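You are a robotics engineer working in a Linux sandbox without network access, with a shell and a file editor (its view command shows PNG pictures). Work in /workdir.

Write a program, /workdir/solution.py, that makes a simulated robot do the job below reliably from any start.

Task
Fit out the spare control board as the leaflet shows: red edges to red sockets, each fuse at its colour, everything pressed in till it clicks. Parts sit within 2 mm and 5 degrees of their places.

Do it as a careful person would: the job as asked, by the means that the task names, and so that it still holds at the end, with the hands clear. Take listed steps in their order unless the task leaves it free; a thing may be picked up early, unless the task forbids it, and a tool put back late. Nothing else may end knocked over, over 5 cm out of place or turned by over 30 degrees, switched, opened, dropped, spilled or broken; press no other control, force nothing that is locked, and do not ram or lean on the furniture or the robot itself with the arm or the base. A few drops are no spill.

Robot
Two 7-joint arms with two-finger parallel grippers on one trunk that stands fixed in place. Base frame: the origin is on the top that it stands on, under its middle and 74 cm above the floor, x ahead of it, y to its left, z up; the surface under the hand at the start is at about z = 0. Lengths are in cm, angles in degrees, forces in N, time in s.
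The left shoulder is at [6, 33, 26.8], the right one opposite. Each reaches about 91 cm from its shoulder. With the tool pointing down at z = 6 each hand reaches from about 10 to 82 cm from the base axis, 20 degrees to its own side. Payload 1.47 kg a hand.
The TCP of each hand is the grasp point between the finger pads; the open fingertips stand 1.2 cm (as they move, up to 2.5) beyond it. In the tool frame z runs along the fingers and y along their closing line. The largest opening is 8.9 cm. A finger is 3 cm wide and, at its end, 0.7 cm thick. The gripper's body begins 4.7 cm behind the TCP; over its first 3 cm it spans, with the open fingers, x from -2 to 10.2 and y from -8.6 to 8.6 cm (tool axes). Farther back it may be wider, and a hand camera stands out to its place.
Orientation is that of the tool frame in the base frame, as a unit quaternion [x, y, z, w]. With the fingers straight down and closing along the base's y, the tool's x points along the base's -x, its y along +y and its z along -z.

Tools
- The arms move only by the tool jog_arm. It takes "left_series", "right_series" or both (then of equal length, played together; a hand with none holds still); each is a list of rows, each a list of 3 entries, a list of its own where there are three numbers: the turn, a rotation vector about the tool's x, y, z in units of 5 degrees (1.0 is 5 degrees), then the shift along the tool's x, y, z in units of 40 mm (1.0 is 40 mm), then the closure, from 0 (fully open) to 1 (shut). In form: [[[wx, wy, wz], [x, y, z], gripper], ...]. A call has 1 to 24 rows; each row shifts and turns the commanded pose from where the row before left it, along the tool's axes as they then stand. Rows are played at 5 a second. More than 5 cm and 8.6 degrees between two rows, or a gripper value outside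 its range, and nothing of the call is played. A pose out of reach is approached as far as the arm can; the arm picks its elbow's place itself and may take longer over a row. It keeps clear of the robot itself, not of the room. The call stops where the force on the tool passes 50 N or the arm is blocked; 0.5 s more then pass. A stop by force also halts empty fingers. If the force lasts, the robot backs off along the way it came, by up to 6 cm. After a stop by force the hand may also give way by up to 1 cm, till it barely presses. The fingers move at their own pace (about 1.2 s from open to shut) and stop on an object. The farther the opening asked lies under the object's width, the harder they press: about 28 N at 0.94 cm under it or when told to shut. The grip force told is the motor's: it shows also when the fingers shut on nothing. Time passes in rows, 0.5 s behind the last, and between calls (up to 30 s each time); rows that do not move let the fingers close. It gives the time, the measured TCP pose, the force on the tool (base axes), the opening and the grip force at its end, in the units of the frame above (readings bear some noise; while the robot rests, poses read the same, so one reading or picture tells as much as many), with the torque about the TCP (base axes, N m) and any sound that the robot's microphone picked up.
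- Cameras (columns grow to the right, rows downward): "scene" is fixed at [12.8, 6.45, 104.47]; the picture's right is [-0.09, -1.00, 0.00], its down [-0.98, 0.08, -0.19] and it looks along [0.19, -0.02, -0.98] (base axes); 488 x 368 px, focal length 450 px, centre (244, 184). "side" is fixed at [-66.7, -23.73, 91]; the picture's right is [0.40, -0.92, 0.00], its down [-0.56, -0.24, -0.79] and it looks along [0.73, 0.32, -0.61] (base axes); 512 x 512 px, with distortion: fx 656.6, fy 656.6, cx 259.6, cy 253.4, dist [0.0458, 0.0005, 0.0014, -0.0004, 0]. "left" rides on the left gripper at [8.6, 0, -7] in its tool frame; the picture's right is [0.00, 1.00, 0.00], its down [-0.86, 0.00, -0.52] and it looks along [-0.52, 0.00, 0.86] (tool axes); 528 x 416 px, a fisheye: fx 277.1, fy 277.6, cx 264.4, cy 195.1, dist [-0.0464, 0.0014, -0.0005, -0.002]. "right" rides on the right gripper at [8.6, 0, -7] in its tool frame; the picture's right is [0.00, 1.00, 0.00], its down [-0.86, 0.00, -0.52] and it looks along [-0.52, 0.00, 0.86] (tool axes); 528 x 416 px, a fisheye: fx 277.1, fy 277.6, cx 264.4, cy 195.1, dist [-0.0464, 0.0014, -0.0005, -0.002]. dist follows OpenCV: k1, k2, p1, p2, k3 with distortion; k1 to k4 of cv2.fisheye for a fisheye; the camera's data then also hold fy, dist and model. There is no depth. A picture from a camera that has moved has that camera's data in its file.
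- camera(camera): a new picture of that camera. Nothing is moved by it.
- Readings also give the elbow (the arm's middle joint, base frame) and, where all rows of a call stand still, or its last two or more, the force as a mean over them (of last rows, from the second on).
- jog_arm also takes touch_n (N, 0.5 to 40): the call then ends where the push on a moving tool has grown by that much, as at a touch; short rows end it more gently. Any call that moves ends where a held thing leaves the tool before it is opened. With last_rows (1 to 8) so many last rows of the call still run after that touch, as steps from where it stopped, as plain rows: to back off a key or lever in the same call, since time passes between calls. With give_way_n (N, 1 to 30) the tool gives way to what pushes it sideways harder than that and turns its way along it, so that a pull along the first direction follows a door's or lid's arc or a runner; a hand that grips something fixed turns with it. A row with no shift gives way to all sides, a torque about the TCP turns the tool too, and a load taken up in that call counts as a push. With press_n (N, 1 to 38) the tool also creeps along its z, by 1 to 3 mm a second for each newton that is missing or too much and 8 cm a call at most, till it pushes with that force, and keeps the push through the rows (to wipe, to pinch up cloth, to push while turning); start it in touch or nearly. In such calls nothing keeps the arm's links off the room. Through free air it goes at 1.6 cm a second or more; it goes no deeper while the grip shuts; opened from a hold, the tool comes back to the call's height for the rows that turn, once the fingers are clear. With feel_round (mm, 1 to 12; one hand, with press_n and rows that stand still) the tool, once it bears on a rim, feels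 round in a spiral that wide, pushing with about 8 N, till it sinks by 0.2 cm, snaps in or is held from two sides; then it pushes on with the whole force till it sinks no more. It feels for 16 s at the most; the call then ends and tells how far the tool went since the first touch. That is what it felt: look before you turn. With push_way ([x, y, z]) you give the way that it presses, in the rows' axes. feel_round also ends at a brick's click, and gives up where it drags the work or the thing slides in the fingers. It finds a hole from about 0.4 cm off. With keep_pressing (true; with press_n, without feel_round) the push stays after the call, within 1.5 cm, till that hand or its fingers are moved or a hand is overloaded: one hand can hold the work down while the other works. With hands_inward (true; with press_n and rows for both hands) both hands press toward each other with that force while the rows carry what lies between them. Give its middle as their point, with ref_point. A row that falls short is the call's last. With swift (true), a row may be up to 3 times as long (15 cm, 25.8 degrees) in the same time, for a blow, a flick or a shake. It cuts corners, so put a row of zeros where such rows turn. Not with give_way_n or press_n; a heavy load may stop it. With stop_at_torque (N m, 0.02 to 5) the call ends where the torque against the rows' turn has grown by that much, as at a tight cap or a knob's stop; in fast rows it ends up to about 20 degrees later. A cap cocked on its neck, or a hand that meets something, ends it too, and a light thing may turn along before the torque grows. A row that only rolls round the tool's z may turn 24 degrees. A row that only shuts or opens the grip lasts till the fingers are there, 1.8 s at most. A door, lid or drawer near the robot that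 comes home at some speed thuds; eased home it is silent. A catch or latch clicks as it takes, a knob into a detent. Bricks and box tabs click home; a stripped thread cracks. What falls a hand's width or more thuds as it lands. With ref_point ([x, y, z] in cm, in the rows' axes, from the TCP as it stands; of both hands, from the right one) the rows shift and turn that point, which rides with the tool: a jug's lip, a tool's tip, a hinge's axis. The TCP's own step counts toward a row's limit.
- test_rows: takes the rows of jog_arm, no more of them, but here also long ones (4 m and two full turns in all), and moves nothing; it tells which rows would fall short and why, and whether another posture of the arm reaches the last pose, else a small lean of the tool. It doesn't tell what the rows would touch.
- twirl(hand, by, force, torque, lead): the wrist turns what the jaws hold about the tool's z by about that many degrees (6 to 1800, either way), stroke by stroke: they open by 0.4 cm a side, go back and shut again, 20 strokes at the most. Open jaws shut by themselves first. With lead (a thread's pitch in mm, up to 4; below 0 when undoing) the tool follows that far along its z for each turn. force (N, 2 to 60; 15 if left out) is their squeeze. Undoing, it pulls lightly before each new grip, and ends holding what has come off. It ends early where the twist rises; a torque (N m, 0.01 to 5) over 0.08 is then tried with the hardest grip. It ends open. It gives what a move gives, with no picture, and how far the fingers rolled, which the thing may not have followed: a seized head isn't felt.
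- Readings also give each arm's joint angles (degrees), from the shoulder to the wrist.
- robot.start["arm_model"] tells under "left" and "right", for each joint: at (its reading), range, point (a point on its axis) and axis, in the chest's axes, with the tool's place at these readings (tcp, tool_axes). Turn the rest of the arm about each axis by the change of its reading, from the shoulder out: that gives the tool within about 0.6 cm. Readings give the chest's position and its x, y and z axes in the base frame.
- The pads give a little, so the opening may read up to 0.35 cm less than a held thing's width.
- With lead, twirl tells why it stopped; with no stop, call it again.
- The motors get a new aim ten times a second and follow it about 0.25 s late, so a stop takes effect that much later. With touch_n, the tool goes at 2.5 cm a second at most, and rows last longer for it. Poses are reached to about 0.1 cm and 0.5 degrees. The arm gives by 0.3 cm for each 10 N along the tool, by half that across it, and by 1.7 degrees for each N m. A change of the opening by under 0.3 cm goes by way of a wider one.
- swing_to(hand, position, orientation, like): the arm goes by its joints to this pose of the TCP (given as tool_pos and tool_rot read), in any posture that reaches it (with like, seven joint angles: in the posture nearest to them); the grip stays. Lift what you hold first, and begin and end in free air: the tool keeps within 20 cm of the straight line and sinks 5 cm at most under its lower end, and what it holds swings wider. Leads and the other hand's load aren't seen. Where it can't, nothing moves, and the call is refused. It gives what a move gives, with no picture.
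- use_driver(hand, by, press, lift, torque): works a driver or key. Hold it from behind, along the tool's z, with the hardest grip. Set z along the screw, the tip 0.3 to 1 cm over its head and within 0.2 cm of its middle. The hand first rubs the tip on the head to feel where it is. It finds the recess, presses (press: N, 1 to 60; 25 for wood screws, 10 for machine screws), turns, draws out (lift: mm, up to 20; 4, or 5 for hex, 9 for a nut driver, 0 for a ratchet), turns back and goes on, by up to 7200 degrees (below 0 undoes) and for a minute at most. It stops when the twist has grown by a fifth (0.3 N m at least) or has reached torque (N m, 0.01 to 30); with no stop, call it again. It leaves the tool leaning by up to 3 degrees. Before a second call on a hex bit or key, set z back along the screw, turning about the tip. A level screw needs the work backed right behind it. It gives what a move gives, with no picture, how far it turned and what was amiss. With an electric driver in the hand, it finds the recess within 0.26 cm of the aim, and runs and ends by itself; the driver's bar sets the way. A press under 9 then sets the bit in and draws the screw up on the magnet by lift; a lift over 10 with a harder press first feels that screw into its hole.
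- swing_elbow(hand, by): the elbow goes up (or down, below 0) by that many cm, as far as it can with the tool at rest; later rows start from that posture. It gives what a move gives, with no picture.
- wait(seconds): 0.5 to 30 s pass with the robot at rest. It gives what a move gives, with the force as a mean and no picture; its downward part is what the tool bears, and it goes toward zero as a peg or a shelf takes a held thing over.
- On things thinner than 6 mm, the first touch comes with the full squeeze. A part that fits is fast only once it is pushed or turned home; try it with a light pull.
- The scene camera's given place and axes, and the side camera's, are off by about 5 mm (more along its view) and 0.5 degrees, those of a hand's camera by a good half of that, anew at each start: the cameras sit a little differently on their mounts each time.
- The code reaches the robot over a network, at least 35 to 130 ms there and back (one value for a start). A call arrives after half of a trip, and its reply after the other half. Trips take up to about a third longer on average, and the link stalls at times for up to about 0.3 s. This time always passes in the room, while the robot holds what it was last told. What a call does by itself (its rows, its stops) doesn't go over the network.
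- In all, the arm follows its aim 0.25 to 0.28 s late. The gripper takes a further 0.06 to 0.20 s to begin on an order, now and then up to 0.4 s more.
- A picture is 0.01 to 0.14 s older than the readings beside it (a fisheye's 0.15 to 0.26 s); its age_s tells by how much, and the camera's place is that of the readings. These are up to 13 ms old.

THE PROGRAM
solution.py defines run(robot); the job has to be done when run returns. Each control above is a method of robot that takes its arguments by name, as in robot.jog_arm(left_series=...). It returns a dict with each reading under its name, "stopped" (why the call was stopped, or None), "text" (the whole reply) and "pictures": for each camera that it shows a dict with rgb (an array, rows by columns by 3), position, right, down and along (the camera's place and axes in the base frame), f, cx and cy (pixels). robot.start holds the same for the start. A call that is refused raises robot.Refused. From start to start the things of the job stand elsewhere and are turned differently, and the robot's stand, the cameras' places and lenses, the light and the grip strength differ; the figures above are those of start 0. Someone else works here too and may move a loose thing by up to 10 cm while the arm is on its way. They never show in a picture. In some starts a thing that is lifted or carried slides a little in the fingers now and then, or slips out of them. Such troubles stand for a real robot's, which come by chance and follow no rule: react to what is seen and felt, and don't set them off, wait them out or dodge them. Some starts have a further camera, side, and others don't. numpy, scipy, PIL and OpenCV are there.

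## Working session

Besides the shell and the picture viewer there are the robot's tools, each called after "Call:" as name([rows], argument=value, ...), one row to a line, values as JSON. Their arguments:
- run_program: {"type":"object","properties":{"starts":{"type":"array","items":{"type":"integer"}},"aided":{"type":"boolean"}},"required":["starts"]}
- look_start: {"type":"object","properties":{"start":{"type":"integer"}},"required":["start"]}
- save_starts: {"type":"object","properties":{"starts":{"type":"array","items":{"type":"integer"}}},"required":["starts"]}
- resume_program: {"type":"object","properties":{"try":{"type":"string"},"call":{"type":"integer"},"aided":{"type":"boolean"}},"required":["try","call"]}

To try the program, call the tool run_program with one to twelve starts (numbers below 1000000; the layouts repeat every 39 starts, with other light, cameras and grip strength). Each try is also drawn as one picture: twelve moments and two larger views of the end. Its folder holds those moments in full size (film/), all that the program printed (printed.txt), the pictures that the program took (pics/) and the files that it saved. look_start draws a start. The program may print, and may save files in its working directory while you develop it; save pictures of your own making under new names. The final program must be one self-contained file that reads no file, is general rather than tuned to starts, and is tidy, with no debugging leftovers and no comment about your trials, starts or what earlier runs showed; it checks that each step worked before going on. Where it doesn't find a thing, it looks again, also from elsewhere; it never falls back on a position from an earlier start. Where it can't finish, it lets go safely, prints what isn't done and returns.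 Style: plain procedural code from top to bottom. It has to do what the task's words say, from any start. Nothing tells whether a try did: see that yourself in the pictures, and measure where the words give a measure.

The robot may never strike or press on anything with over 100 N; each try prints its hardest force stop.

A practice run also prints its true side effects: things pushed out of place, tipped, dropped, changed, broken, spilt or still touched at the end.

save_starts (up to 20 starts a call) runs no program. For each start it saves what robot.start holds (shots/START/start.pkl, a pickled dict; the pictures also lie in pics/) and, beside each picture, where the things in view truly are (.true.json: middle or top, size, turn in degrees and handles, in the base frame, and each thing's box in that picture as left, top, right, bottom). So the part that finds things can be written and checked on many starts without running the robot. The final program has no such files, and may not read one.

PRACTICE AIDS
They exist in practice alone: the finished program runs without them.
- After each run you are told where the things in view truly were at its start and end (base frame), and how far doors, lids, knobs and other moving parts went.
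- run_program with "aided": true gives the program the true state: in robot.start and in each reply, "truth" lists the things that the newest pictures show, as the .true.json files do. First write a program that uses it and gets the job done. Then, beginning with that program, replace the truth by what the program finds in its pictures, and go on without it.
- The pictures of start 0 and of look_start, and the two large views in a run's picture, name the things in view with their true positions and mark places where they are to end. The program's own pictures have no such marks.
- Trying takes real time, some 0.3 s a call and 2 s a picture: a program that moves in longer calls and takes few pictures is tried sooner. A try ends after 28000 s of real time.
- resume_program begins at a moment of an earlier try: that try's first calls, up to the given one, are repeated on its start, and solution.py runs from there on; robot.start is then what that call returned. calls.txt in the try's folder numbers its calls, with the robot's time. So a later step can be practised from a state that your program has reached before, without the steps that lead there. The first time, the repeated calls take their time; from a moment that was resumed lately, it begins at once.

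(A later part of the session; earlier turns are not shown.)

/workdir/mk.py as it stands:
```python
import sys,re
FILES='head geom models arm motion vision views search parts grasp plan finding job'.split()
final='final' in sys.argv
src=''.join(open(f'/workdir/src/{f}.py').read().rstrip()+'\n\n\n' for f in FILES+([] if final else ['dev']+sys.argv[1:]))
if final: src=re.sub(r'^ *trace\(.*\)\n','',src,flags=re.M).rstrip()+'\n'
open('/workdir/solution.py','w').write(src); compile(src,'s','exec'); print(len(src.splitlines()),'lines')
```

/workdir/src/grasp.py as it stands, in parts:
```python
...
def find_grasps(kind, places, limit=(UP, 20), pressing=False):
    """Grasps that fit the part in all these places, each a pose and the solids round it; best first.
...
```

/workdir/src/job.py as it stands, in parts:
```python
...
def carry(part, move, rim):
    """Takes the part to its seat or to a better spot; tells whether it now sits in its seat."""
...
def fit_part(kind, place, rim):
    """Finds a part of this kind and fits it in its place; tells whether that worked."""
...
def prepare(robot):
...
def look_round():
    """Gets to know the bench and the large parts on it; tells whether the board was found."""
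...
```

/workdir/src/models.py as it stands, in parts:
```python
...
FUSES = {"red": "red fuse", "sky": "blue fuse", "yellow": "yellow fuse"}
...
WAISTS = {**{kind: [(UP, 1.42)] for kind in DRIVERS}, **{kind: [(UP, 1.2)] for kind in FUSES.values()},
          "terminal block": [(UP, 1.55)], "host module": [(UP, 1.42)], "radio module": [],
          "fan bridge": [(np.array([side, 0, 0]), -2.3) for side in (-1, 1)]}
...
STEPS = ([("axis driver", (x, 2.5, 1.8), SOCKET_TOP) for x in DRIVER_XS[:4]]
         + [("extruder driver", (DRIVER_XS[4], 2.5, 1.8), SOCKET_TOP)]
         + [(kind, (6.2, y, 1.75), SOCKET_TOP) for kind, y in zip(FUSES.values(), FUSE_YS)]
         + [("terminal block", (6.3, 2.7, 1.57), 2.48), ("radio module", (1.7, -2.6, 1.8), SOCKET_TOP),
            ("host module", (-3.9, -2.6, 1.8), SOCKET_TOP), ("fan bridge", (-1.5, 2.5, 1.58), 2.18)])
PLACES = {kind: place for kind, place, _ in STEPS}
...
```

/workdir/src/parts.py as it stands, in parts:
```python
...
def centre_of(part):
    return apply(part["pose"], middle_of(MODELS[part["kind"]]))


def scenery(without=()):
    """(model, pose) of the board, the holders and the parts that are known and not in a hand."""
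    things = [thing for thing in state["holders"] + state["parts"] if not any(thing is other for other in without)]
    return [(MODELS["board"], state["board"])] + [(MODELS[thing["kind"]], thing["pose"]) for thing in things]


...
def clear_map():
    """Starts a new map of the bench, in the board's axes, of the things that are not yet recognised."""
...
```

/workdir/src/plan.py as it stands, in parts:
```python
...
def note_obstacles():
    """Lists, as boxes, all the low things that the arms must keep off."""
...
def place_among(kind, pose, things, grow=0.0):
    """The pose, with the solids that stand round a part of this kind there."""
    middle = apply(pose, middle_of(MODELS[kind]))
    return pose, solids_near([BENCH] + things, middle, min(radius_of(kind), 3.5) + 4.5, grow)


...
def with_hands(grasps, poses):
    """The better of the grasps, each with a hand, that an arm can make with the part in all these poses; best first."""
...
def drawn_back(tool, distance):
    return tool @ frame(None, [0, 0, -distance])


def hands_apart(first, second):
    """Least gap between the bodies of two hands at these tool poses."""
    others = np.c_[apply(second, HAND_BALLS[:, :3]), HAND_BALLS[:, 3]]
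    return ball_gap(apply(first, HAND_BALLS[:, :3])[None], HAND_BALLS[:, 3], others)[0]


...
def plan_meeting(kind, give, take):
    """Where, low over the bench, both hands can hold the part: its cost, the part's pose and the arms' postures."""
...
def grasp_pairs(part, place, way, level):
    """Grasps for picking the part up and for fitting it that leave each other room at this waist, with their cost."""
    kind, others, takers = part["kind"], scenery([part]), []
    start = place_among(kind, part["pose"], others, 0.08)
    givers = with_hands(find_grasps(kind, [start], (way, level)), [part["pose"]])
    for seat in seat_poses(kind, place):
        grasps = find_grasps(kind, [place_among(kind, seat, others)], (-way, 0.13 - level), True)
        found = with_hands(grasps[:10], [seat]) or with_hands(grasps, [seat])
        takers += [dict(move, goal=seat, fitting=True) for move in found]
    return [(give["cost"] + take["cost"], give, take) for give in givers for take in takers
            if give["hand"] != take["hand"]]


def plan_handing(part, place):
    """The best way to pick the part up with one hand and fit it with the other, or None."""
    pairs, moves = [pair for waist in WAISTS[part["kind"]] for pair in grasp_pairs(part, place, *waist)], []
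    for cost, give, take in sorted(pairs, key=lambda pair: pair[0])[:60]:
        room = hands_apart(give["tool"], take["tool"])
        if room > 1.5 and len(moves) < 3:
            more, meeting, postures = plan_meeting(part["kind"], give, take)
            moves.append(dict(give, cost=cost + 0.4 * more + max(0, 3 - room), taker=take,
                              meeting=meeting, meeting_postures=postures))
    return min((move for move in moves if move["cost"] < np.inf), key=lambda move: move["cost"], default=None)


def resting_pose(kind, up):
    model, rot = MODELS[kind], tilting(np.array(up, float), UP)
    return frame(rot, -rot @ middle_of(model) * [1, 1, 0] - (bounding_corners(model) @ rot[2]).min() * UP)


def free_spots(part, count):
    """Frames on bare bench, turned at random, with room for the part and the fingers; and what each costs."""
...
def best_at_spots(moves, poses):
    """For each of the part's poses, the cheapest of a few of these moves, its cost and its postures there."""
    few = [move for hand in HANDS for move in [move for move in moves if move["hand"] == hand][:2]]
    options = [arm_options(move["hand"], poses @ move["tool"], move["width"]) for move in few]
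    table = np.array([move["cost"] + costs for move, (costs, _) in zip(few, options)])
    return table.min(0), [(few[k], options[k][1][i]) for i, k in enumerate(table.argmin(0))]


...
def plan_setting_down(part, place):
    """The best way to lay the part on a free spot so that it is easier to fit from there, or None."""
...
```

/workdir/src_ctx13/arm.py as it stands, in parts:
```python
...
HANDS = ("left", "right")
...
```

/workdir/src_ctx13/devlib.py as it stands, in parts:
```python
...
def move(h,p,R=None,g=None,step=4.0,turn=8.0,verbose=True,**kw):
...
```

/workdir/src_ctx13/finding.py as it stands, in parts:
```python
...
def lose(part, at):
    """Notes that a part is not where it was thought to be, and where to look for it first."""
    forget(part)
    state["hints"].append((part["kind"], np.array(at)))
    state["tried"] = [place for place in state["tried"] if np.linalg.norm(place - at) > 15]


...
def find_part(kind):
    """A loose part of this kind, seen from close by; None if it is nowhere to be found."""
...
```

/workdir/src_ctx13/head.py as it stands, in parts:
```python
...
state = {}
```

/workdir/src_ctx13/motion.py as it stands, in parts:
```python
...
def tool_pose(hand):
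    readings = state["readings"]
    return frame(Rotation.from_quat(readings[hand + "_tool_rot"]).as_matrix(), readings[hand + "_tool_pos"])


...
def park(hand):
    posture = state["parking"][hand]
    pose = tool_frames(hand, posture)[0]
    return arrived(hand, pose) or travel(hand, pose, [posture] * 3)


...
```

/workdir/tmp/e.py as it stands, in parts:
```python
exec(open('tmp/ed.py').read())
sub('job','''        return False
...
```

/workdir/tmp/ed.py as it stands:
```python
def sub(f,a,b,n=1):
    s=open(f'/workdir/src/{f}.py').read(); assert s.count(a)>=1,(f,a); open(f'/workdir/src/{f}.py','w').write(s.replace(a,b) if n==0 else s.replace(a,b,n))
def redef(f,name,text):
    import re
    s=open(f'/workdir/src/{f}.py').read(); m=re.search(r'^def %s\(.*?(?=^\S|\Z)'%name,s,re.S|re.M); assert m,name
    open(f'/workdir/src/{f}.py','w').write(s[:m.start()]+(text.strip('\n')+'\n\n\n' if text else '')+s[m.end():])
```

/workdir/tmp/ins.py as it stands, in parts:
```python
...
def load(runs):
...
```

```bash
cd /workdir && python - <<'E'
exec(open('tmp/ed.py').read())
sub('plan','''    kind, others, takers = part["kind"], scenery([part]), []
    start = place_among(kind, part["pose"], others, 0.08)
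    givers''','''    kind, others, takers, pairs = part["kind"], scenery([part]), [], []
    start = place_among(kind, part["pose"], others, 0.08)
    givers''')
sub('plan','''    return [(give["cost"] + take["cost"], give, take) for give in givers for take in takers
            if give["hand"] != take["hand"]]
''','''    for give in givers:
        for take in [take for take in takers if take["hand"] != give["hand"]]:
            room = min(hands_apart(give["tool"], drawn_back(take["tool"], distance)) for distance in (0, 4))
            if room > 1.5:
                pairs.append((give["cost"] + take["cost"] + max(0, 3 - room), give, take))
    return pairs
''')
redef('plan','plan_handing','''
def plan_handing(part, place):
    """The best way to pick the part up with one hand and fit it with the other, or None."""
    pairs, moves = [pair for waist in WAISTS[part["kind"]] for pair in grasp_pairs(part, place, *waist)], []
    for cost, give, take in sorted(pairs, key=lambda pair: pair[0])[:3]:
        more, meeting, postures = plan_meeting(part["kind"], give, take)
        moves.append(dict(give, cost=cost + 0.4 * more, taker=take, meeting=meeting, meeting_postures=postures))
    return min((move for move in moves if move["cost"] < np.inf), key=lambda move: move["cost"], default=None)
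''')
E
(python tmp/f4.py 0 > tmp/o0 2>&1 & python tmp/f4.py 1 > tmp/o1 2>&1; wait; cat tmp/o0 tmp/o1 | cut -c1-230)
cat > src/x9.py <<'E'
def resume_state(robot):
    class Start: start=pickle.load(open('/workdir/shots/1001/start.pkl','rb'))
    prepare(Start); state['robot']=robot; state['readings'].update({k:v for k,v in robot.start.items() if k!='pictures'})
    state.update(pickle.load(open('/workdir/tmp/s1001.pkl','rb'))); state['tool']={h:tool_pose(h) for h in HANDS}
    state['closure']={h:1.0 for h in HANDS}; clear_map(); note_obstacles()
    pickle.dump({k:v for k,v in Start.start.items() if k!='pictures'},open('start.pkl','wb'))
def lay(part,ups):
    """dev: lays the fan on its side by a leg"""
    global grips_of
    old=grips_of
    def legs(kind,pressing):
        for s in(-1,1): yield {"centre":np.array([s*5.65,0,1.67]),"half":np.array([.29,2.09,1.06]),"axis":0,"width":.58}
    grips_of=legs; FUSES['x']='fan bridge'
    try: m=plan_setting_down(part,PLACES['fan bridge'])
    finally: grips_of=old; del FUSES['x']
    trace('plan',part,m)
    if m: carry(part,m,0)
    lose(part,centre_of(part))
_trace=trace
def trace(name,a,r):
    c=state['readings']['clock']; state['readings']['clock']=0; _trace(name,a,r); state['readings']['clock']=c
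def _run(robot):
    resume_state(robot); K='fan bridge'
    state['hints'].append((K,np.array([43.,4,5])))
    log('RESULT',fit_part(*STEPS[-1]),state['readings']['clock'])
    for h in HANDS: park(h)
E
python mk.py x9
```

```text
[ 6. 17.  2.] [-0.  0. -1.] HAND right cost 3.93 ax 1 bite 0.84 tip [4.2 0.  3.6] z [-0.  0.  1.] lean 3 | left cost 0.30 ax 1 bite 1.06 tip [0.1 0.  2. ] z [ 0.1  0.  -1. ] lean 6 meet [-2. -9. 15.] -86 96 room 10.7 7s
[-37. -17.   2.] [-0. -0. -1.] HAND left cost 4.61 ax 1 bite 0.67 tip [-4.1  0.   3.3] z [0.1 0.  1. ] lean -6 | right cost 0.70 ax 1 bite 1.04 tip [-0.1  0.   2. ] z [-0.1  0.  -1. ] lean 4 meet [ -8. -17.  13.] 98 80 room 10.9 2
[-21.  -8.   2.] [ 0. -0. -1.] HAND left cost 4.01 ax 1 bite 0.77 tip [-4.1  0.   3.4] z [0.1 0.  1. ] lean 6 | right cost 0.69 ax 1 bite 1.05 tip [-0.1  0.   2. ] z [-0.1  0.  -1. ] lean 5 meet [ -4. -11.  14.] -99 81 room 10.9 2
[  0. -13.   2.] [ 0. -0. -1.] HAND right cost 4.28 ax 1 bite 0.74 tip [-4.1  0.   3.2] z [0.3 0.  1. ] lean 16 | left cost 0.29 ax 1 bite 1.06 tip [0.1 0.  2. ] z [ 0.1  0.  -1. ] lean -5 meet [-10. -10.  16.] -57 102 room 10.8 2
[25. 12.  2.] [ 0.  0. -1.] HAND right cost 5.51 ax 1 bite 0.78 tip [-4.7  0.   3.5] z [-0.1  0.   1. ] lean 5 | left cost 0.29 ax 1 bite 1.01 tip [0. 0. 2.] z [ 0.  0. -1.] lean 2 meet [-11. -15.  12.] 89 -93 room 10.3 2s
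[  0. -13.   2.] [-0.  1.  0.] down left cost 12.11 ax 2 bite 1.30 tip [ 0.8 -0.5  3.4] z [ 0. -1.  0.] lean 1 -> 1 to [-24. -16.   2.] 4s
[-25. -14.   2.] [-0. -1.  0.] HAND left cost 6.11 ax 2 bite 1.24 tip [ 3.8 -0.1  3.4] z [-0.  1.  0.] lean 0 | right cost 1.02 ax 1 bite 1.21 tip [0.3 0.  2. ] z [ 0.4  0.  -0.9] lean 25 meet [15. -9. 11.] 83 48 room 2.7 3s
[25. 12.  2.] [-0.  1. -0.] HAND right cost 6.18 ax 2 bite 0.21 tip [5.1 2.1 3.4] z [ 0.3 -1.   0. ] lean -15 | left cost 0.37 ax 1 bite 1.16 tip [0.2 0.  2. ] z [ 0.3  0.  -1. ] lean 15 meet [20. -4. 11.] -88 25 room 1.5 3s
[-0. 11.  2.] [-0.  1.  0.] HAND left cost 6.56 ax 2 bite 0.38 tip [-3.8  1.7  3.4] z [ 0.1 -1.   0. ] lean 4 | right cost 0.72 ax 1 bite 1.15 tip [-0.2  0.   2. ] z [-0.3  0.  -1. ] lean 15 meet [-1. 10. 12.] 63 -31 room 2.5 3s
[ 0. 11.  2.] [-0. -0.  1.] FIT left cost 0.63 ax 1 bite 0.96 tip [0.1 0.  2.1] z [ 0.1  0.  -1. ] lean -5 -> -5 to [-2.  3.  2.] 1s
2868 lines
```

Call:
resume_program(try="034_start1001", call=586)

```text
start 1001: the program ran to its end; ended at 1654 s after 176 calls; force stops 0; side effects: none; picture: runs/036_start1001/film.png
truly, at the start (base frame, cm): axis driver middle [21.3, 28.9, 1.1], turned -57.0 degrees; axis driver middle [37.1, 44.6, 1.1], turned 148.0 degrees; axis driver middle [31.9, 26.4, 0.7], turned -172.0 degrees; axis driver middle [30.4, 35.9, 1.1], turned -161.0 degrees; extruder driver middle [58.9, 42.3, 1.1], turned -164.0 degrees; blade fuse middle [17.2, 20.9, 0.3], turned -19.0 degrees; blade fuse middle [7.7, 11.7, 0.3], turned -92.0 degrees; blade fuse middle [14.3, 9.5, 0.3], turned -116.0 degrees; host module middle [30.6, -6.0, 1.0], turned -117.0 degrees; radio module middle [17.3, -1.3, 1.5], turned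 -176.0 degrees; terminal block middle [48.0, 16.7, 1.1], turned -165.0 degrees; fan bridge middle [43.8, 6.0, 2.0], turned -133.0 degrees; leaflet middle [58.6, -0.1, 13.3], turned -131.0 degrees; module holder middle [20.9, -0.4, 0.7], turned -135.0 degrees; driver holder middle [51.3, 30.1, 0.7], turned -135.0 degrees
truly, at the end (base frame, cm): axis driver middle [40.2, 19.0, 2.9], turned -135.0 degrees; axis driver middle [37.2, 16.0, 2.9], turned -135.0 degrees; axis driver middle [38.7, 17.5, 2.9], turned -135.0 degrees; axis driver middle [32.8, 28.3, 0.7], turned 5.0 degrees; extruder driver middle [63.8, 38.0, 1.1], turned -162.0 degrees; blade fuse middle [29.5, 12.9, 2.6], turned 45.0 degrees; blade fuse middle [7.7, 11.7, 0.3], turned -92.0 degrees; blade fuse middle [27.2, 15.1, 2.6], turned 45.0 degrees; host module middle [32.3, -8.3, 1.0], turned -157.0 degrees; radio module middle [31.4, 17.3, 2.5], turned -135.0 degrees; terminal block middle [31.8, 10.3, 2.7], turned -135.0 degrees; fan bridge middle [37.2, 16.0, 3.7], turned -135.0 degrees; leaflet middle [58.6, -0.1, 13.3], turned -131.0 degrees; module holder middle [20.9, -0.4, 0.7], turned -135.0 degrees
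```

```bash
cd /workdir && ls runs | tail -4 && ls runs/036_start1001 | head -8 && cat runs/036_start1001/printed.txt | head; grep -v "^ *swi\|^ *jog\|  pic " runs/036_start1001/log.txt | cut -c1-210 | head -60; head -3 runs/036_start1001/calls.txt; grep -m3 "real" runs/036_start1001/log.txt | cut -c1-200; grep "real" runs/036_start1001/log.txt | tail -1 | cut -c1-200
```

```text
034_start1009
034_start1010
034_start1011
036_start1001
calls.txt
film
film.png
log.txt
pics
printed.txt
solution.py
start.pkl
  identify at [5.6  2.2  2.29] [14.5  0.   0.   0.1 10.8  0.   1.4  0.   0. ] fan bridge [4.98 1.55 2.84] up [-0.21 -0.97 -0.12]  sh 0.21 fi -0.05 hue 0.08 lead 0.00 g 517 bad
  identify at [10.4   1.    0.73] [9.1 0.  0.  0.  3.  0.  1.2 0.  0. ] fan bridge [8.13 0.89 2.52] up [ 0.36 -0.15 -0.92]  sh 0.08 fi -0.26 hue 0.95 lead 0.00 g 220 bad
  identify at [10.8  -0.6   0.73] [6.7 0.  0.  0.  1.1 0.  0.4 0.  0. ] fan bridge [8.16 0.78 1.3 ] up [-0.27 -0.21 -0.94]  sh -0.07 fi -0.36 hue 0.91 lead 0.00 g -152 bad
  identify at [0.8  3.   2.29] [13.   0.   0.3  0.  11.5  0.   0.2  0.   0.1] fan bridge [0.49 1.64 5.46] up [ 0.07  0.99 -0.1 ]  sh -0.41 fi -0.38 hue 0.08 lead 0.00 g -922 bad
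  identify at [ 0.8  -0.6   2.29] [6.2 0.  0.4 0.  5.1 0.  0.2 0.  0.3] fan bridge [0.53 1.57 5.16] up [ 0.03  1.   -0.02]  sh -0.38 fi -0.37 hue 0.09 lead 0.00 g -892 bad
  identify at [1.2  0.2  2.29] [15.2  0.   0.1  0.  10.9  0.   2.1  0.   0. ] fan bridge [ 1.75 -1.28  5.7 ] up [ 0.52  0.16 -0.84]  sh 0.15 fi -0.25 hue 0.90 lead 0.00 g 349 bad
  identify at [0.8  2.2  2.29] [13.3  0.   0.3  0.  11.9  0.   0.3  0.   0.1] fan bridge [ 1.05 -1.97  4.92] up [-0.21 -0.44  0.87]  sh 0.07 fi -0.06 hue 0.86 lead 0.00 g 110 bad
  identify at [3.2  3.   2.29] [11.5  0.   0.6  0.  11.1  0.   0.   0.   0.5] fan bridge [ 1.18 -1.37  4.94] up [ 0.28  0.73 -0.63]  sh 0.14 fi -0.22 hue 0.87 lead 0.00 g 260 bad
  identify at [-3.2   1.4   2.29] [5.4 0.  0.1 0.  4.9 0.1 0.1 0.  0. ] fan bridge [ 1.2  -2.12  6.34] up [-0.5   0.39  0.77]  sh 0.01 fi -0.30 hue 0.88 lead 0.00 g 20 bad
  identify at [-5.2  17.8   0.73] [10.9  0.   0.1  0.  10.8  0.   0.   0.   0. ] fan bridge [-1.73 15.31  5.78] up [-0.53  0.11 -0.84]  sh 0.15 fi -0.12 hue 0.93 lead 0.00 g 593 bad
  identify at [18.8  17.    0.74] [16.7  0.   0.   0.   6.6  0.   2.2  0.   0. ] fan bridge [19.2  13.39  8.96] up [ 0.03 -0.08  1.  ]  sh 0.35 fi 0.00 hue 0.90 lead 0.00 g 1529 bad
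  identify at [-43.6 -13.8   0.7] [16.8  0.   0.   0.  13.9  0.   1.7  0.   0. ] fan bridge [-44.41 -14.06   7.86] up [0.61 0.24 0.75]  sh -0.12 fi -0.47 hue 0.87 lead 0.00 g -335 bad
  identify at [-40.8 -17.8   0.7] [13.9  0.   0.1  0.   5.2  0.   0.7  0.   0. ] fan bridge [-43.04 -13.59   7.63] up [-0.41 -0.09  0.91]  sh -0.02 fi -0.48 hue 0.87 lead 0.00 g -71 bad
  identify at [ 25.2  -28.2    0.73] [16.8  0.   0.1  0.  11.6  0.   1.3  0.   0. ] fan bridge [ 25.7  -24.85   9.  ] up [-0.09 -0.08  0.99]  sh -0.31 fi -0.22 hue 0.86 lead 0.00 g -1250 bad
  identify at [ 28.4  -23.8    0.73] [14.8  0.   0.1  0.   7.3  0.   0.   0.   0. ] fan bridge [ 26.78 -23.16   9.37] up [0.54 0.36 0.76]  sh -0.08 fi -0.26 hue 0.90 lead 0.00 g -394 bad
  identify at [ 30.4  -25.     0.74] [14.7  0.   0.1  0.   8.2  0.   0.1  0.   0. ] fan bridge [ 26.77 -23.56  12.09] up [0.19 0.07 0.98]  sh 0.25 fi -0.08 hue 0.85 lead 0.00 g 1843 bad
  identify at [ 22.8  -13.8    0.73] [14.8  0.   0.   0.   4.2  0.   3.4  0.3  0. ] fan bridge [ 21.62 -13.17   5.84] up [ 0.77 -0.02  0.64]  sh 0.53 fi 0.08 hue 0.83 lead 0.00 g 1307 GOOD
  identify at [ 22.   -10.6    0.73] [16.8  0.   0.   0.  12.9  0.   1.8  0.   0. ] fan bridge [ 21.8  -13.33   4.2 ] up [-0.01 -0.98  0.22]  sh 0.58 fi 0.30 hue 0.91 lead 0.00 g 1909 GOOD
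  identify at [ 18.8  -13.8    0.73] [14.   0.   0.1  0.   2.3  0.   2.   0.   0. ] fan bridge [ 21.26 -13.09   5.76] up [ 0.79 -0.1   0.6 ]  sh 0.61 fi 0.20 hue 0.84 lead 0.00 g 1675 GOOD
  identify at [ 25.2  -10.2    0.74] [11.9  0.   0.   0.  10.8  0.   0.3  0.   0. ] fan bridge [ 22.5  -11.74   5.94] up [ 0.6   0.12 -0.79]  sh 0.25 fi -0.07 hue 0.79 lead 0.00 g 769 bad
  identify at [ 21.6  -11.     0.73] [15.7  0.   0.3  0.   6.8  0.   2.5  0.   0. ] fan bridge [23.74 -9.3   8.18] up [-0.25 -0.28  0.93]  sh 0.13 fi -0.18 hue 0.88 lead 0.00 g 425 bad
  identify at [ 25.2  -10.2    0.74] [16.7  0.   0.   0.  11.5  0.   1.3  0.   0. ] fan bridge [23.79 -9.34  8.63] up [0.22 0.29 0.93]  sh 0.09 fi -0.23 hue 0.88 lead 0.00 g 305 bad
  identify at [ 22.4  -15.     0.73] [13.5  0.   1.2  0.   5.5  0.   0.1  0.3  0.3] fan bridge [ 22.7  -10.94   4.49] up [-0.47 -0.16  0.87]  sh 0.21 fi -0.17 hue 0.85 lead 0.00 g 809 bad
holder score 0.46 [0.63, 0.82, 0.67, 0.63] [-21.31   2.54   0.02] {'left': array([-0.08,  0.23,  0.28, -0.33, -0.1 , -0.03]), 'right': array([ 0.14, -0.02,  0.11, -0.29,  0.01, -0.42])}
holder score 0.27 [0.51, 0.51, 0.51, 0.53] [ 6.37 46.7   0.04] {'left': array([-0.08,  0.23,  0.28, -0.33, -0.1 , -0.03]), 'right': array([ 0.14, -0.02,  0.11, -0.29,  0.01, -0.42])}
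  identify at [23.6  19.    0.74] [13.7  0.   0.1  0.   2.   0.   1.   0.   0. ] fan bridge [25.63 16.19  5.69] up [0.5  0.64 0.58]  sh 0.35 fi -0.06 hue 0.86 lead 0.00 g 1118 bad
  identify at [26.8  14.6   0.74] [15.6  0.   0.   0.  10.4  0.   1.1  0.   0. ] fan bridge [25.55 14.61  6.92] up [-0.63  0.33 -0.7 ]  sh 0.19 fi -0.21 hue 0.87 lead 0.00 g 710 bad
  identify at [29.2  17.4   0.74] [14.5  0.   0.   0.   6.9  0.   0.   0.   0. ] fan bridge [25.71 16.33  5.48] up [0.63 0.41 0.66]  sh 0.35 fi -0.01 hue 0.85 lead 0.00 g 1224 bad
  identify at [19.2  15.8   0.74] [15.4  0.   0.   0.   4.4  2.6  0.1  0.   0. ] fan bridge [24.   17.01  4.78] up [-0.11 -0.97  0.19]  sh 0.23 fi -0.17 hue 0.89 lead 0.00 g 701 bad
  identify at [-7.6  14.2   0.73] [13.6  0.   0.1  0.   1.7  0.   3.2  0.   0. ] fan bridge [-7.19 11.36  5.99] up [-0.13 -0.25  0.96]  sh 0.26 fi -0.18 hue 0.89 lead 0.00 g 1059 bad
  identify at [-6.   15.8   0.73] [12.   0.   0.1  0.   3.2  0.   0.7  0.   0. ] fan bridge [-7.67 11.33  6.55] up [-0.22 -0.43  0.87]  sh 0.31 fi -0.25 hue 0.90 lead 0.00 g 1285 bad
  identify at [-4.4  10.2   0.73] [14.5  0.   0.1  0.   8.4  0.   1.3  0.   0. ] fan bridge [-7.72 11.34  6.56] up [-0.21 -0.39  0.9 ]  sh 0.33 fi -0.23 hue 0.90 lead 0.00 g 1374 bad
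  identify at [-2.4  14.6   0.73] [14.1  0.   0.   0.   6.7  0.   0.   0.   0. ] fan bridge [-6.11 11.34  5.33] up [ 0.43 -0.09 -0.9 ]  sh 0.31 fi -0.09 hue 0.94 lead 0.00 g 1242 bad
  identify at [-36.    11.4    0.71] [16.5  0.   2.4  0.  11.1  0.   1.6  0.   1.1] fan bridge [-35.02  11.6    7.01] up [ 0.65 -0.04  0.76]  sh 0.33 fi -0.04 hue 0.89 lead 0.00 g 1797 bad
  identify at [-33.2   15.8    0.71] [13.9  0.   0.1  0.   1.6  0.   1.4  0.   0.1] fan bridge [-35.09  11.58   7.07] up [0.64 0.04 0.76]  sh 0.39 fi -0.01 hue 0.89 lead 0.00 g 2068 bad
  identify at [-30.8    9.4    0.71] [14.2  0.   0.1  0.   6.8  0.   0.1  0.   0. ] fan bridge [-35.04  11.52   6.97] up [ 0.65 -0.01  0.76]  sh 0.36 fi -0.06 hue 0.89 lead 0.00 g 1870 bad
  identify at [-36.     6.2    0.71] [7.1 0.  3.3 0.  4.3 0.  0.  0.  2.9] fan bridge [-35.98  11.74   6.1 ] up [ 0.47  0.55 -0.69]  sh -0.22 fi -0.45 hue 0.93 lead 0.00 g -846 bad
  identify at [  0.4  -21.4    0.72] [13.6  0.   0.1  0.   1.4  0.   0.2  0.   0. ] fan bridge [ -3.75 -20.67   5.92] up [-0.56 -0.06  0.82]  sh 0.27 fi -0.06 hue 0.82 lead 0.00 g 915 bad
  identify at [ -6.   -16.6    0.72] [15.2  0.   0.   0.  14.4  0.   0.1  0.   0. ] fan bridge [ -3.71 -20.64   5.42] up [0.47 0.16 0.87]  sh 0.24 fi -0.25 hue 0.82 lead 0.00 g 731 bad
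  identify at [  0.8  -24.2    0.72] [8.6 0.  0.  0.  0.5 0.  0.  0.  0. ] fan bridge [ -3.41 -20.73   6.86] up [-0.75  0.24  0.61]  sh 0.46 fi 0.08 hue 0.73 lead 0.00 g 1308 bad
  identify at [ -6.4  -16.6    0.72] [16.1  0.   0.   0.   9.9  0.   3.3  0.   0. ] fan bridge [ -5.09 -18.6    5.3 ] up [-0.6  -0.18  0.78]  sh 0.40 fi -0.01 hue 0.82 lead 0.00 g 1461 bad
  identify at [ -4.4  -21.4    0.72] [13.9  0.   0.   0.   2.3  0.   1.3  0.   0. ] fan bridge [ -5.12 -18.62   5.43] up [-0.64 -0.15  0.75]  sh 0.38 fi 0.02 hue 0.82 lead 0.00 g 1371 bad
  identify at [ -1.6  -17.     0.72] [12.6  0.   0.1  0.   1.2  0.   1.3  0.   0.1] fan bridge [ -5.08 -18.61   5.5 ] up [-0.64 -0.16  0.75]  sh 0.38 fi 0.04 hue 0.82 lead 0.00 g 1339 bad
  identify at [  0.4  -20.2    0.72] [9.3 0.  0.1 0.  0.7 0.  0.1 0.  0. ] fan bridge [ -4.01 -19.42   6.08] up [ 0.68 -0.2   0.71]  sh 0.57 fi 0.05 hue 0.81 lead 0.00 g 2046 GOOD
  TRAVEL left stopped  [ -4. -22. -12. 146. -16.  59. -10.] [15.23  7.32  4.11] [-23.   2.  10. 130. -20.  50. -78.] [12.02 13.43  4.11]
  identify at [-11.2  -13.8    0.72] [8.7 0.  0.4 0.  7.4 0.  0.  0.  0. ] fan bridge [-16.81 -11.82   2.2 ] up [ 0.    0.99 -0.1 ]  sh 0.92 fi 0.74 hue 0.90 lead 0.00 g 5822 GOOD
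  refit fan bridge [-16.81 -11.83   2.19] up [ 0.    0.99 -0.1 ]  moved [-0.    0.   -0.    0.07  0.03 -0.  ] sh 0.92 fi 0.74 hue 0.90 lead 0.00 g 5822 GOOD
  refit fan bridge [-16.8  -11.81   2.21] up [ 0.    1.   -0.09]  moved [ 0.   -0.02  0.    0.35  0.23 -0.04] sh 0.94 fi 0.80 hue 0.91 lead 0.00 g 4017 GOOD
PLAN fan bridge [-16.8  -11.81   2.21] up [ 0.    1.   -0.09]  HAND left cost 6.70 grip 1,2 bite 1.29 tip [-3.83 -1.04  3.35] lean -5 | right cost 1.01 grip 1,1 bite 1.20 tip [-0.32  0.    2.01] lean 25 meet [1
  refit fan bridge [-16.78 -11.82   2.17] up [ 0.01  1.   -0.09]  moved [-0.02 -0.01 -0.05  0.08  0.21 -0.15] sh 0.89 fi 0.82 hue 0.93 lead 0.00 g 2895 GOOD
  refit fan bridge [-16.85 -11.8    2.2 ] up [ 0.01  1.   -0.09]  moved [ 0.06  0.04  0.02  0.28  0.31 -0.03] sh 0.87 fi 0.76 hue 0.93 lead 0.00 g 2529 GOOD
  at grasp tool off [ 0.02 -0.06  0.01  0.09  0.36 -0.3 ]
  held change [-0.02  0.02 -0.01  0.14 -0.2  -0.19] slid 0.00 sh 0.89 fi 0.72 hue 0.93 lead 0.00 g 1586 GOOD was  now 
  meeting fan bridge [14.17 -0.24 12.1 ] up [0.52 0.41 0.75]  moved [-0.02 -0.05 -0.05 -0.77  0.   -0.29] sh 0.67 fi 0.34 hue 0.75 lead 0.00 g 4281 GOOD
  meeting fan bridge [14.19 -0.24 12.09] up [0.52 0.41 0.75]  moved [-0.01 -0.02 -0.01 -0.11  0.01  0.15] sh 0.69 fi 0.40 hue 0.72 lead 0.00 g 4579 GOOD
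  at grasp tool off [-0.09 -0.05  0.05 -0.08 -0.03  0.12]
  TRAVEL left refused  [ 91.  21.   5. 120. -44.  95.  27.] [ 9.74  4.72 -0.47] [-59. -15.   0. 125.   0.  70. -90.] [20.8   8.94  4.1 ]
  TRAVEL left refused  [ 91.  21.   5. 120. -44.  95.  27.] [ 9.74  4.72 -0.47] [-59. -15.   0. 125.   0.  70. -90.] [20.8   8.94  4.1 ]
  held change [-0.02 -0.02 -0.07 -0.36 -0.12  0.01] slid 0.00 sh 0.28 fi 0.13 hue 0.79 lead 0.00 g 490 bad was  now 
  over seat: tool off [ 0.11  0.05  2.92  0.11  0.04 -0.29] board seen [ 0.06  0.04  0.01  0.01  0.   -0.03]
1 1.9 s jog_arm
2 2.7 s camera
3 4.5 s jog_arm
     swi l t 1103.0 [ 5.07 11.89 19.63] lean 31 gap 4.2 F [0.3, -0.7, -0.5] dq 2   real 1427
     swi l t 1106.2 [ 6.95  1.32 10.05] lean 15 gap 4.2 F [-0.6, -0.1, -0.8] dq 6   real 1435
     swi l t 1109.0 [ 7.67  2.16 10.08] lean 15 gap 4.2 F [-0.8, 1.0, -0.9] dq 0   real 1443
     swi r t 1654.2 [29.36 29.82 33.93] lean 0 gap 4.64 F [-0.2, 0.1, 0.0] dq 1   real 2877
```

View /workdir/runs/036_start1001/film.png

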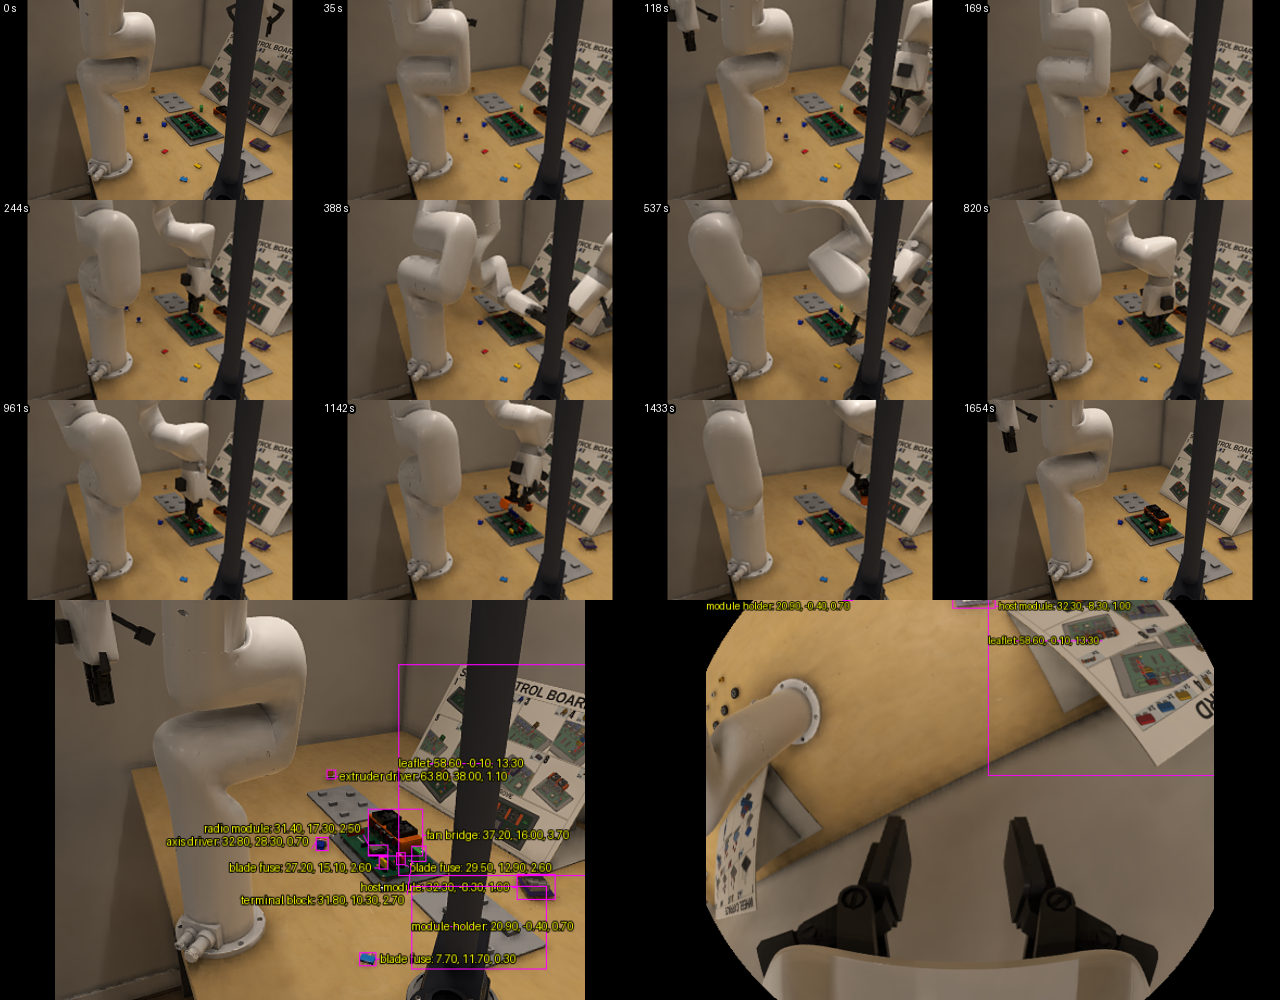

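```bash
cd /workdir && grep -v "  pic " runs/036_start1001/log.txt | sed -n '/^PLAN/,$p' | grep -v "^ *swi" | cut -c1-175 | tail -32; grep -n "HEARD\|STOP" runs/036_start1001/log.txt | head -4 | cut -c1-220
cat > src/x9.py <<'E'
def lay(part,ups,by_leg):
    global grips_of
    old=grips_of
    def legs(kind,pressing):
        for s in(-1,1): yield {"centre":np.array([s*5.65,0,1.67]),"half":np.array([.29,2.09,1.06]),"axis":0,"width":.58}
    if by_leg: grips_of=legs
    note_obstacles()
    kind=part['kind']; start=place_among(kind,part['pose'],scenery([part]),.08); spots,sc=free_spots(part,48); moves=[]
    for up in ups:
        rest=place_among(kind,resting_pose(kind,up),[])
        first=with_hands(find_grasps(kind,[start,rest]),[part['pose']])
        if first:
            costs,chosen=best_at_spots(first,spots@rest[0]); costs=costs+sc; move,postures=chosen[costs.argmin()]
            if costs.min()<np.inf: moves.append(dict(move,cost=costs.min(),goal=spots[costs.argmin()]@rest[0],fitting=False,postures=move['postures']+[postures]))
    grips_of=old
    m=min(moves,key=lambda m:m['cost'],default=None); trace('plan',part,m)
    if m: carry(part,m,0); lose(part,centre_of(part))
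    return m is not None
_trace=trace
def trace(name,a,r):
    if name=='picture' and state['readings']['clock']>480: raise RuntimeError('dev time cap')
    _trace(name,a,r)
def _run(robot):
    prepare(robot); look_round(); K='fan bridge'; part=find_part(K)
    side=int(abs(robot.start['left_tool_pos'][0])*100)%2
    log('CASE','side' if side else 'back')
    if not (side and lay(part,[(0,1,0),(0,-1,0)],True)): lay(part,[(1,0,0),(-1,0,0)],False)
    log('LAID',state['readings']['clock'])
    log('RESULT',fit_part(*STEPS[-1]),state['readings']['clock'])
    for h in HANDS: park(h)
E
python mk.py x9
```

```text
     jog l t 1581.6 [-21.04 -11.95   8.42] lean 5 gap 1.34 F [0.5, -0.4, -0.4]    real 2719
  held change [-0.02  0.02 -0.01  0.14 -0.2  -0.19] slid 0.00 sh 0.89 fi 0.72 hue 0.93 lead 0.00 g 1586 GOOD was  now 
     jog r t 1589.2 [29.31 29.82 33.91] lean 0 gap 5.21 F [-0.7, 0.5, 0.3]    real 2736
     jog r t 1601.0 [12.36  1.27 16.7 ] lean 26 gap 5.21 F [-0.1, 0.0, -0.6]    real 2761
  meeting fan bridge [14.17 -0.24 12.1 ] up [0.52 0.41 0.75]  moved [-0.02 -0.05 -0.05 -0.77  0.   -0.29] sh 0.67 fi 0.34 hue 0.75 lead 0.00 g 4281 GOOD
     jog r t 1603.6 [13.01  0.79 14.93] lean 26 gap 5.21 F [-1.6, 0.2, -0.1]    real 2769
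  meeting fan bridge [14.19 -0.24 12.09] up [0.52 0.41 0.75]  moved [-0.01 -0.02 -0.01 -0.11  0.01  0.15] sh 0.69 fi 0.40 hue 0.72 lead 0.00 g 4579 GOOD
     jog r t 1606.2 [13.33  0.54 14.12] lean 26 gap 5.21 F [-0.2, 0.4, -0.1]    real 2776
  at grasp tool off [-0.09 -0.05  0.05 -0.08 -0.03  0.12]
     jog r t 1608.2 [13.35  0.54 14.12] lean 26 gap 4.19 F [-0.4, -0.1, 1.2]    real 2781
     jog l t 1609.2 [16.54  3.28 11.73] lean 66 gap 2.03 F [0.6, -0.2, 0.0]    real 2783
     jog l t 1612.6 [22.98  2.03 14.53] lean 66 gap 2.03 F [0.0, 0.1, 0.1]    real 2789
     jog r t 1618.4 [ 8.73  3.91 25.8 ] lean 26 gap 4.19 F [0.0, 0.0, -1.3]    real 2801
  TRAVEL left refused  [ 91.  21.   5. 120. -44.  95.  27.] [ 9.74  4.72 -0.47] [-59. -15.   0. 125.   0.  70. -90.] [20.8   8.94  4.1 ]
  TRAVEL left refused  [ 91.  21.   5. 120. -44.  95.  27.] [ 9.74  4.72 -0.47] [-59. -15.   0. 125.   0.  70. -90.] [20.8   8.94  4.1 ]
     jog r t 1636.3 [-0.66  2.53  8.61] lean 25 gap 4.19 F [0.3, -0.1, -0.8]    real 2843
  held change [-0.02 -0.02 -0.07 -0.36 -0.12  0.01] slid 0.00 sh 0.28 fi 0.13 hue 0.79 lead 0.00 g 490 bad was  now 
  over seat: tool off [ 0.11  0.05  2.92  0.11  0.04 -0.29] board seen [ 0.06  0.04  0.01  0.01  0.   -0.03]
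     jog r t 1639.1 [-0.84  2.51  6.79] lean 25 gap 4.19 F [0.8, -0.2, -0.4]    real 2851
  held change [-0.01 -0.   -0.02  0.12 -0.3   0.01] slid 0.00 sh 0.21 fi 0.08 hue 0.79 lead 0.00 g 326 bad was  now 
  over seat: tool off [-0.06 -0.    1.05 -0.19 -0.77  0.31] board seen [ 0.06  0.01  0.02  0.01 -0.   -0.03]
     jog r t 1641.3 [-0.73  2.56  6.51] lean 26 gap 4.19 F [-1.0, 0.3, -1.0]    real 2857
     jog r t 1642.2 [-0.84  2.54  6.45] lean 26 gap 4.19 F [-0.1, -0.4, -0.7]    real 2859
  at grasp tool off [-0.03 -0.03  0.74  0.31  0.05  0.35]
     jog r t 1644.5 [-0.76  2.46  5.86] lean 25 gap 4.19 F [-0.2, 0.8, -1.3]  STOP stopped in row 9 (right hand): touch HEARD snap real 2864
  pushed tool off [ 0.05 -0.11  0.15  0.15 -0.07 -0.14]
     jog r t 1645.5 [-0.74  2.49  5.96] lean 25 gap 4.64 F [-0.5, -0.1, 0.4]    real 2865
     jog r t 1648.1 [-0.63  2.62 11.06] lean 25 gap 4.64 F [0.1, -0.7, -0.1]    real 2868
SEATED? fan bridge [-1.5   2.49  3.63] up [ 0.01 -0.01  1.  ]  sh 0.59 fi 0.45 hue 0.81 lead 0.00 g 1121 GOOD
  off seat 0.01 0.06 0.8
  sits [-0.   -0.01  0.06] 0.8
RESULT True 1648.1
158:     swi l t 1539.2 [-22.43 -18.88  18.3 ] lean 10 gap 0.0 F [0.0, 0.4, -0.3] dq 68 STOP stopped (left hand): the held thing left the tool HEARD thud real 2640
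233:     jog r t 1644.5 [-0.76  2.46  5.86] lean 25 gap 4.19 F [-0.2, 0.8, -1.3]  STOP stopped in row 9 (right hand): touch HEARD snap real 2864
2872 lines
```

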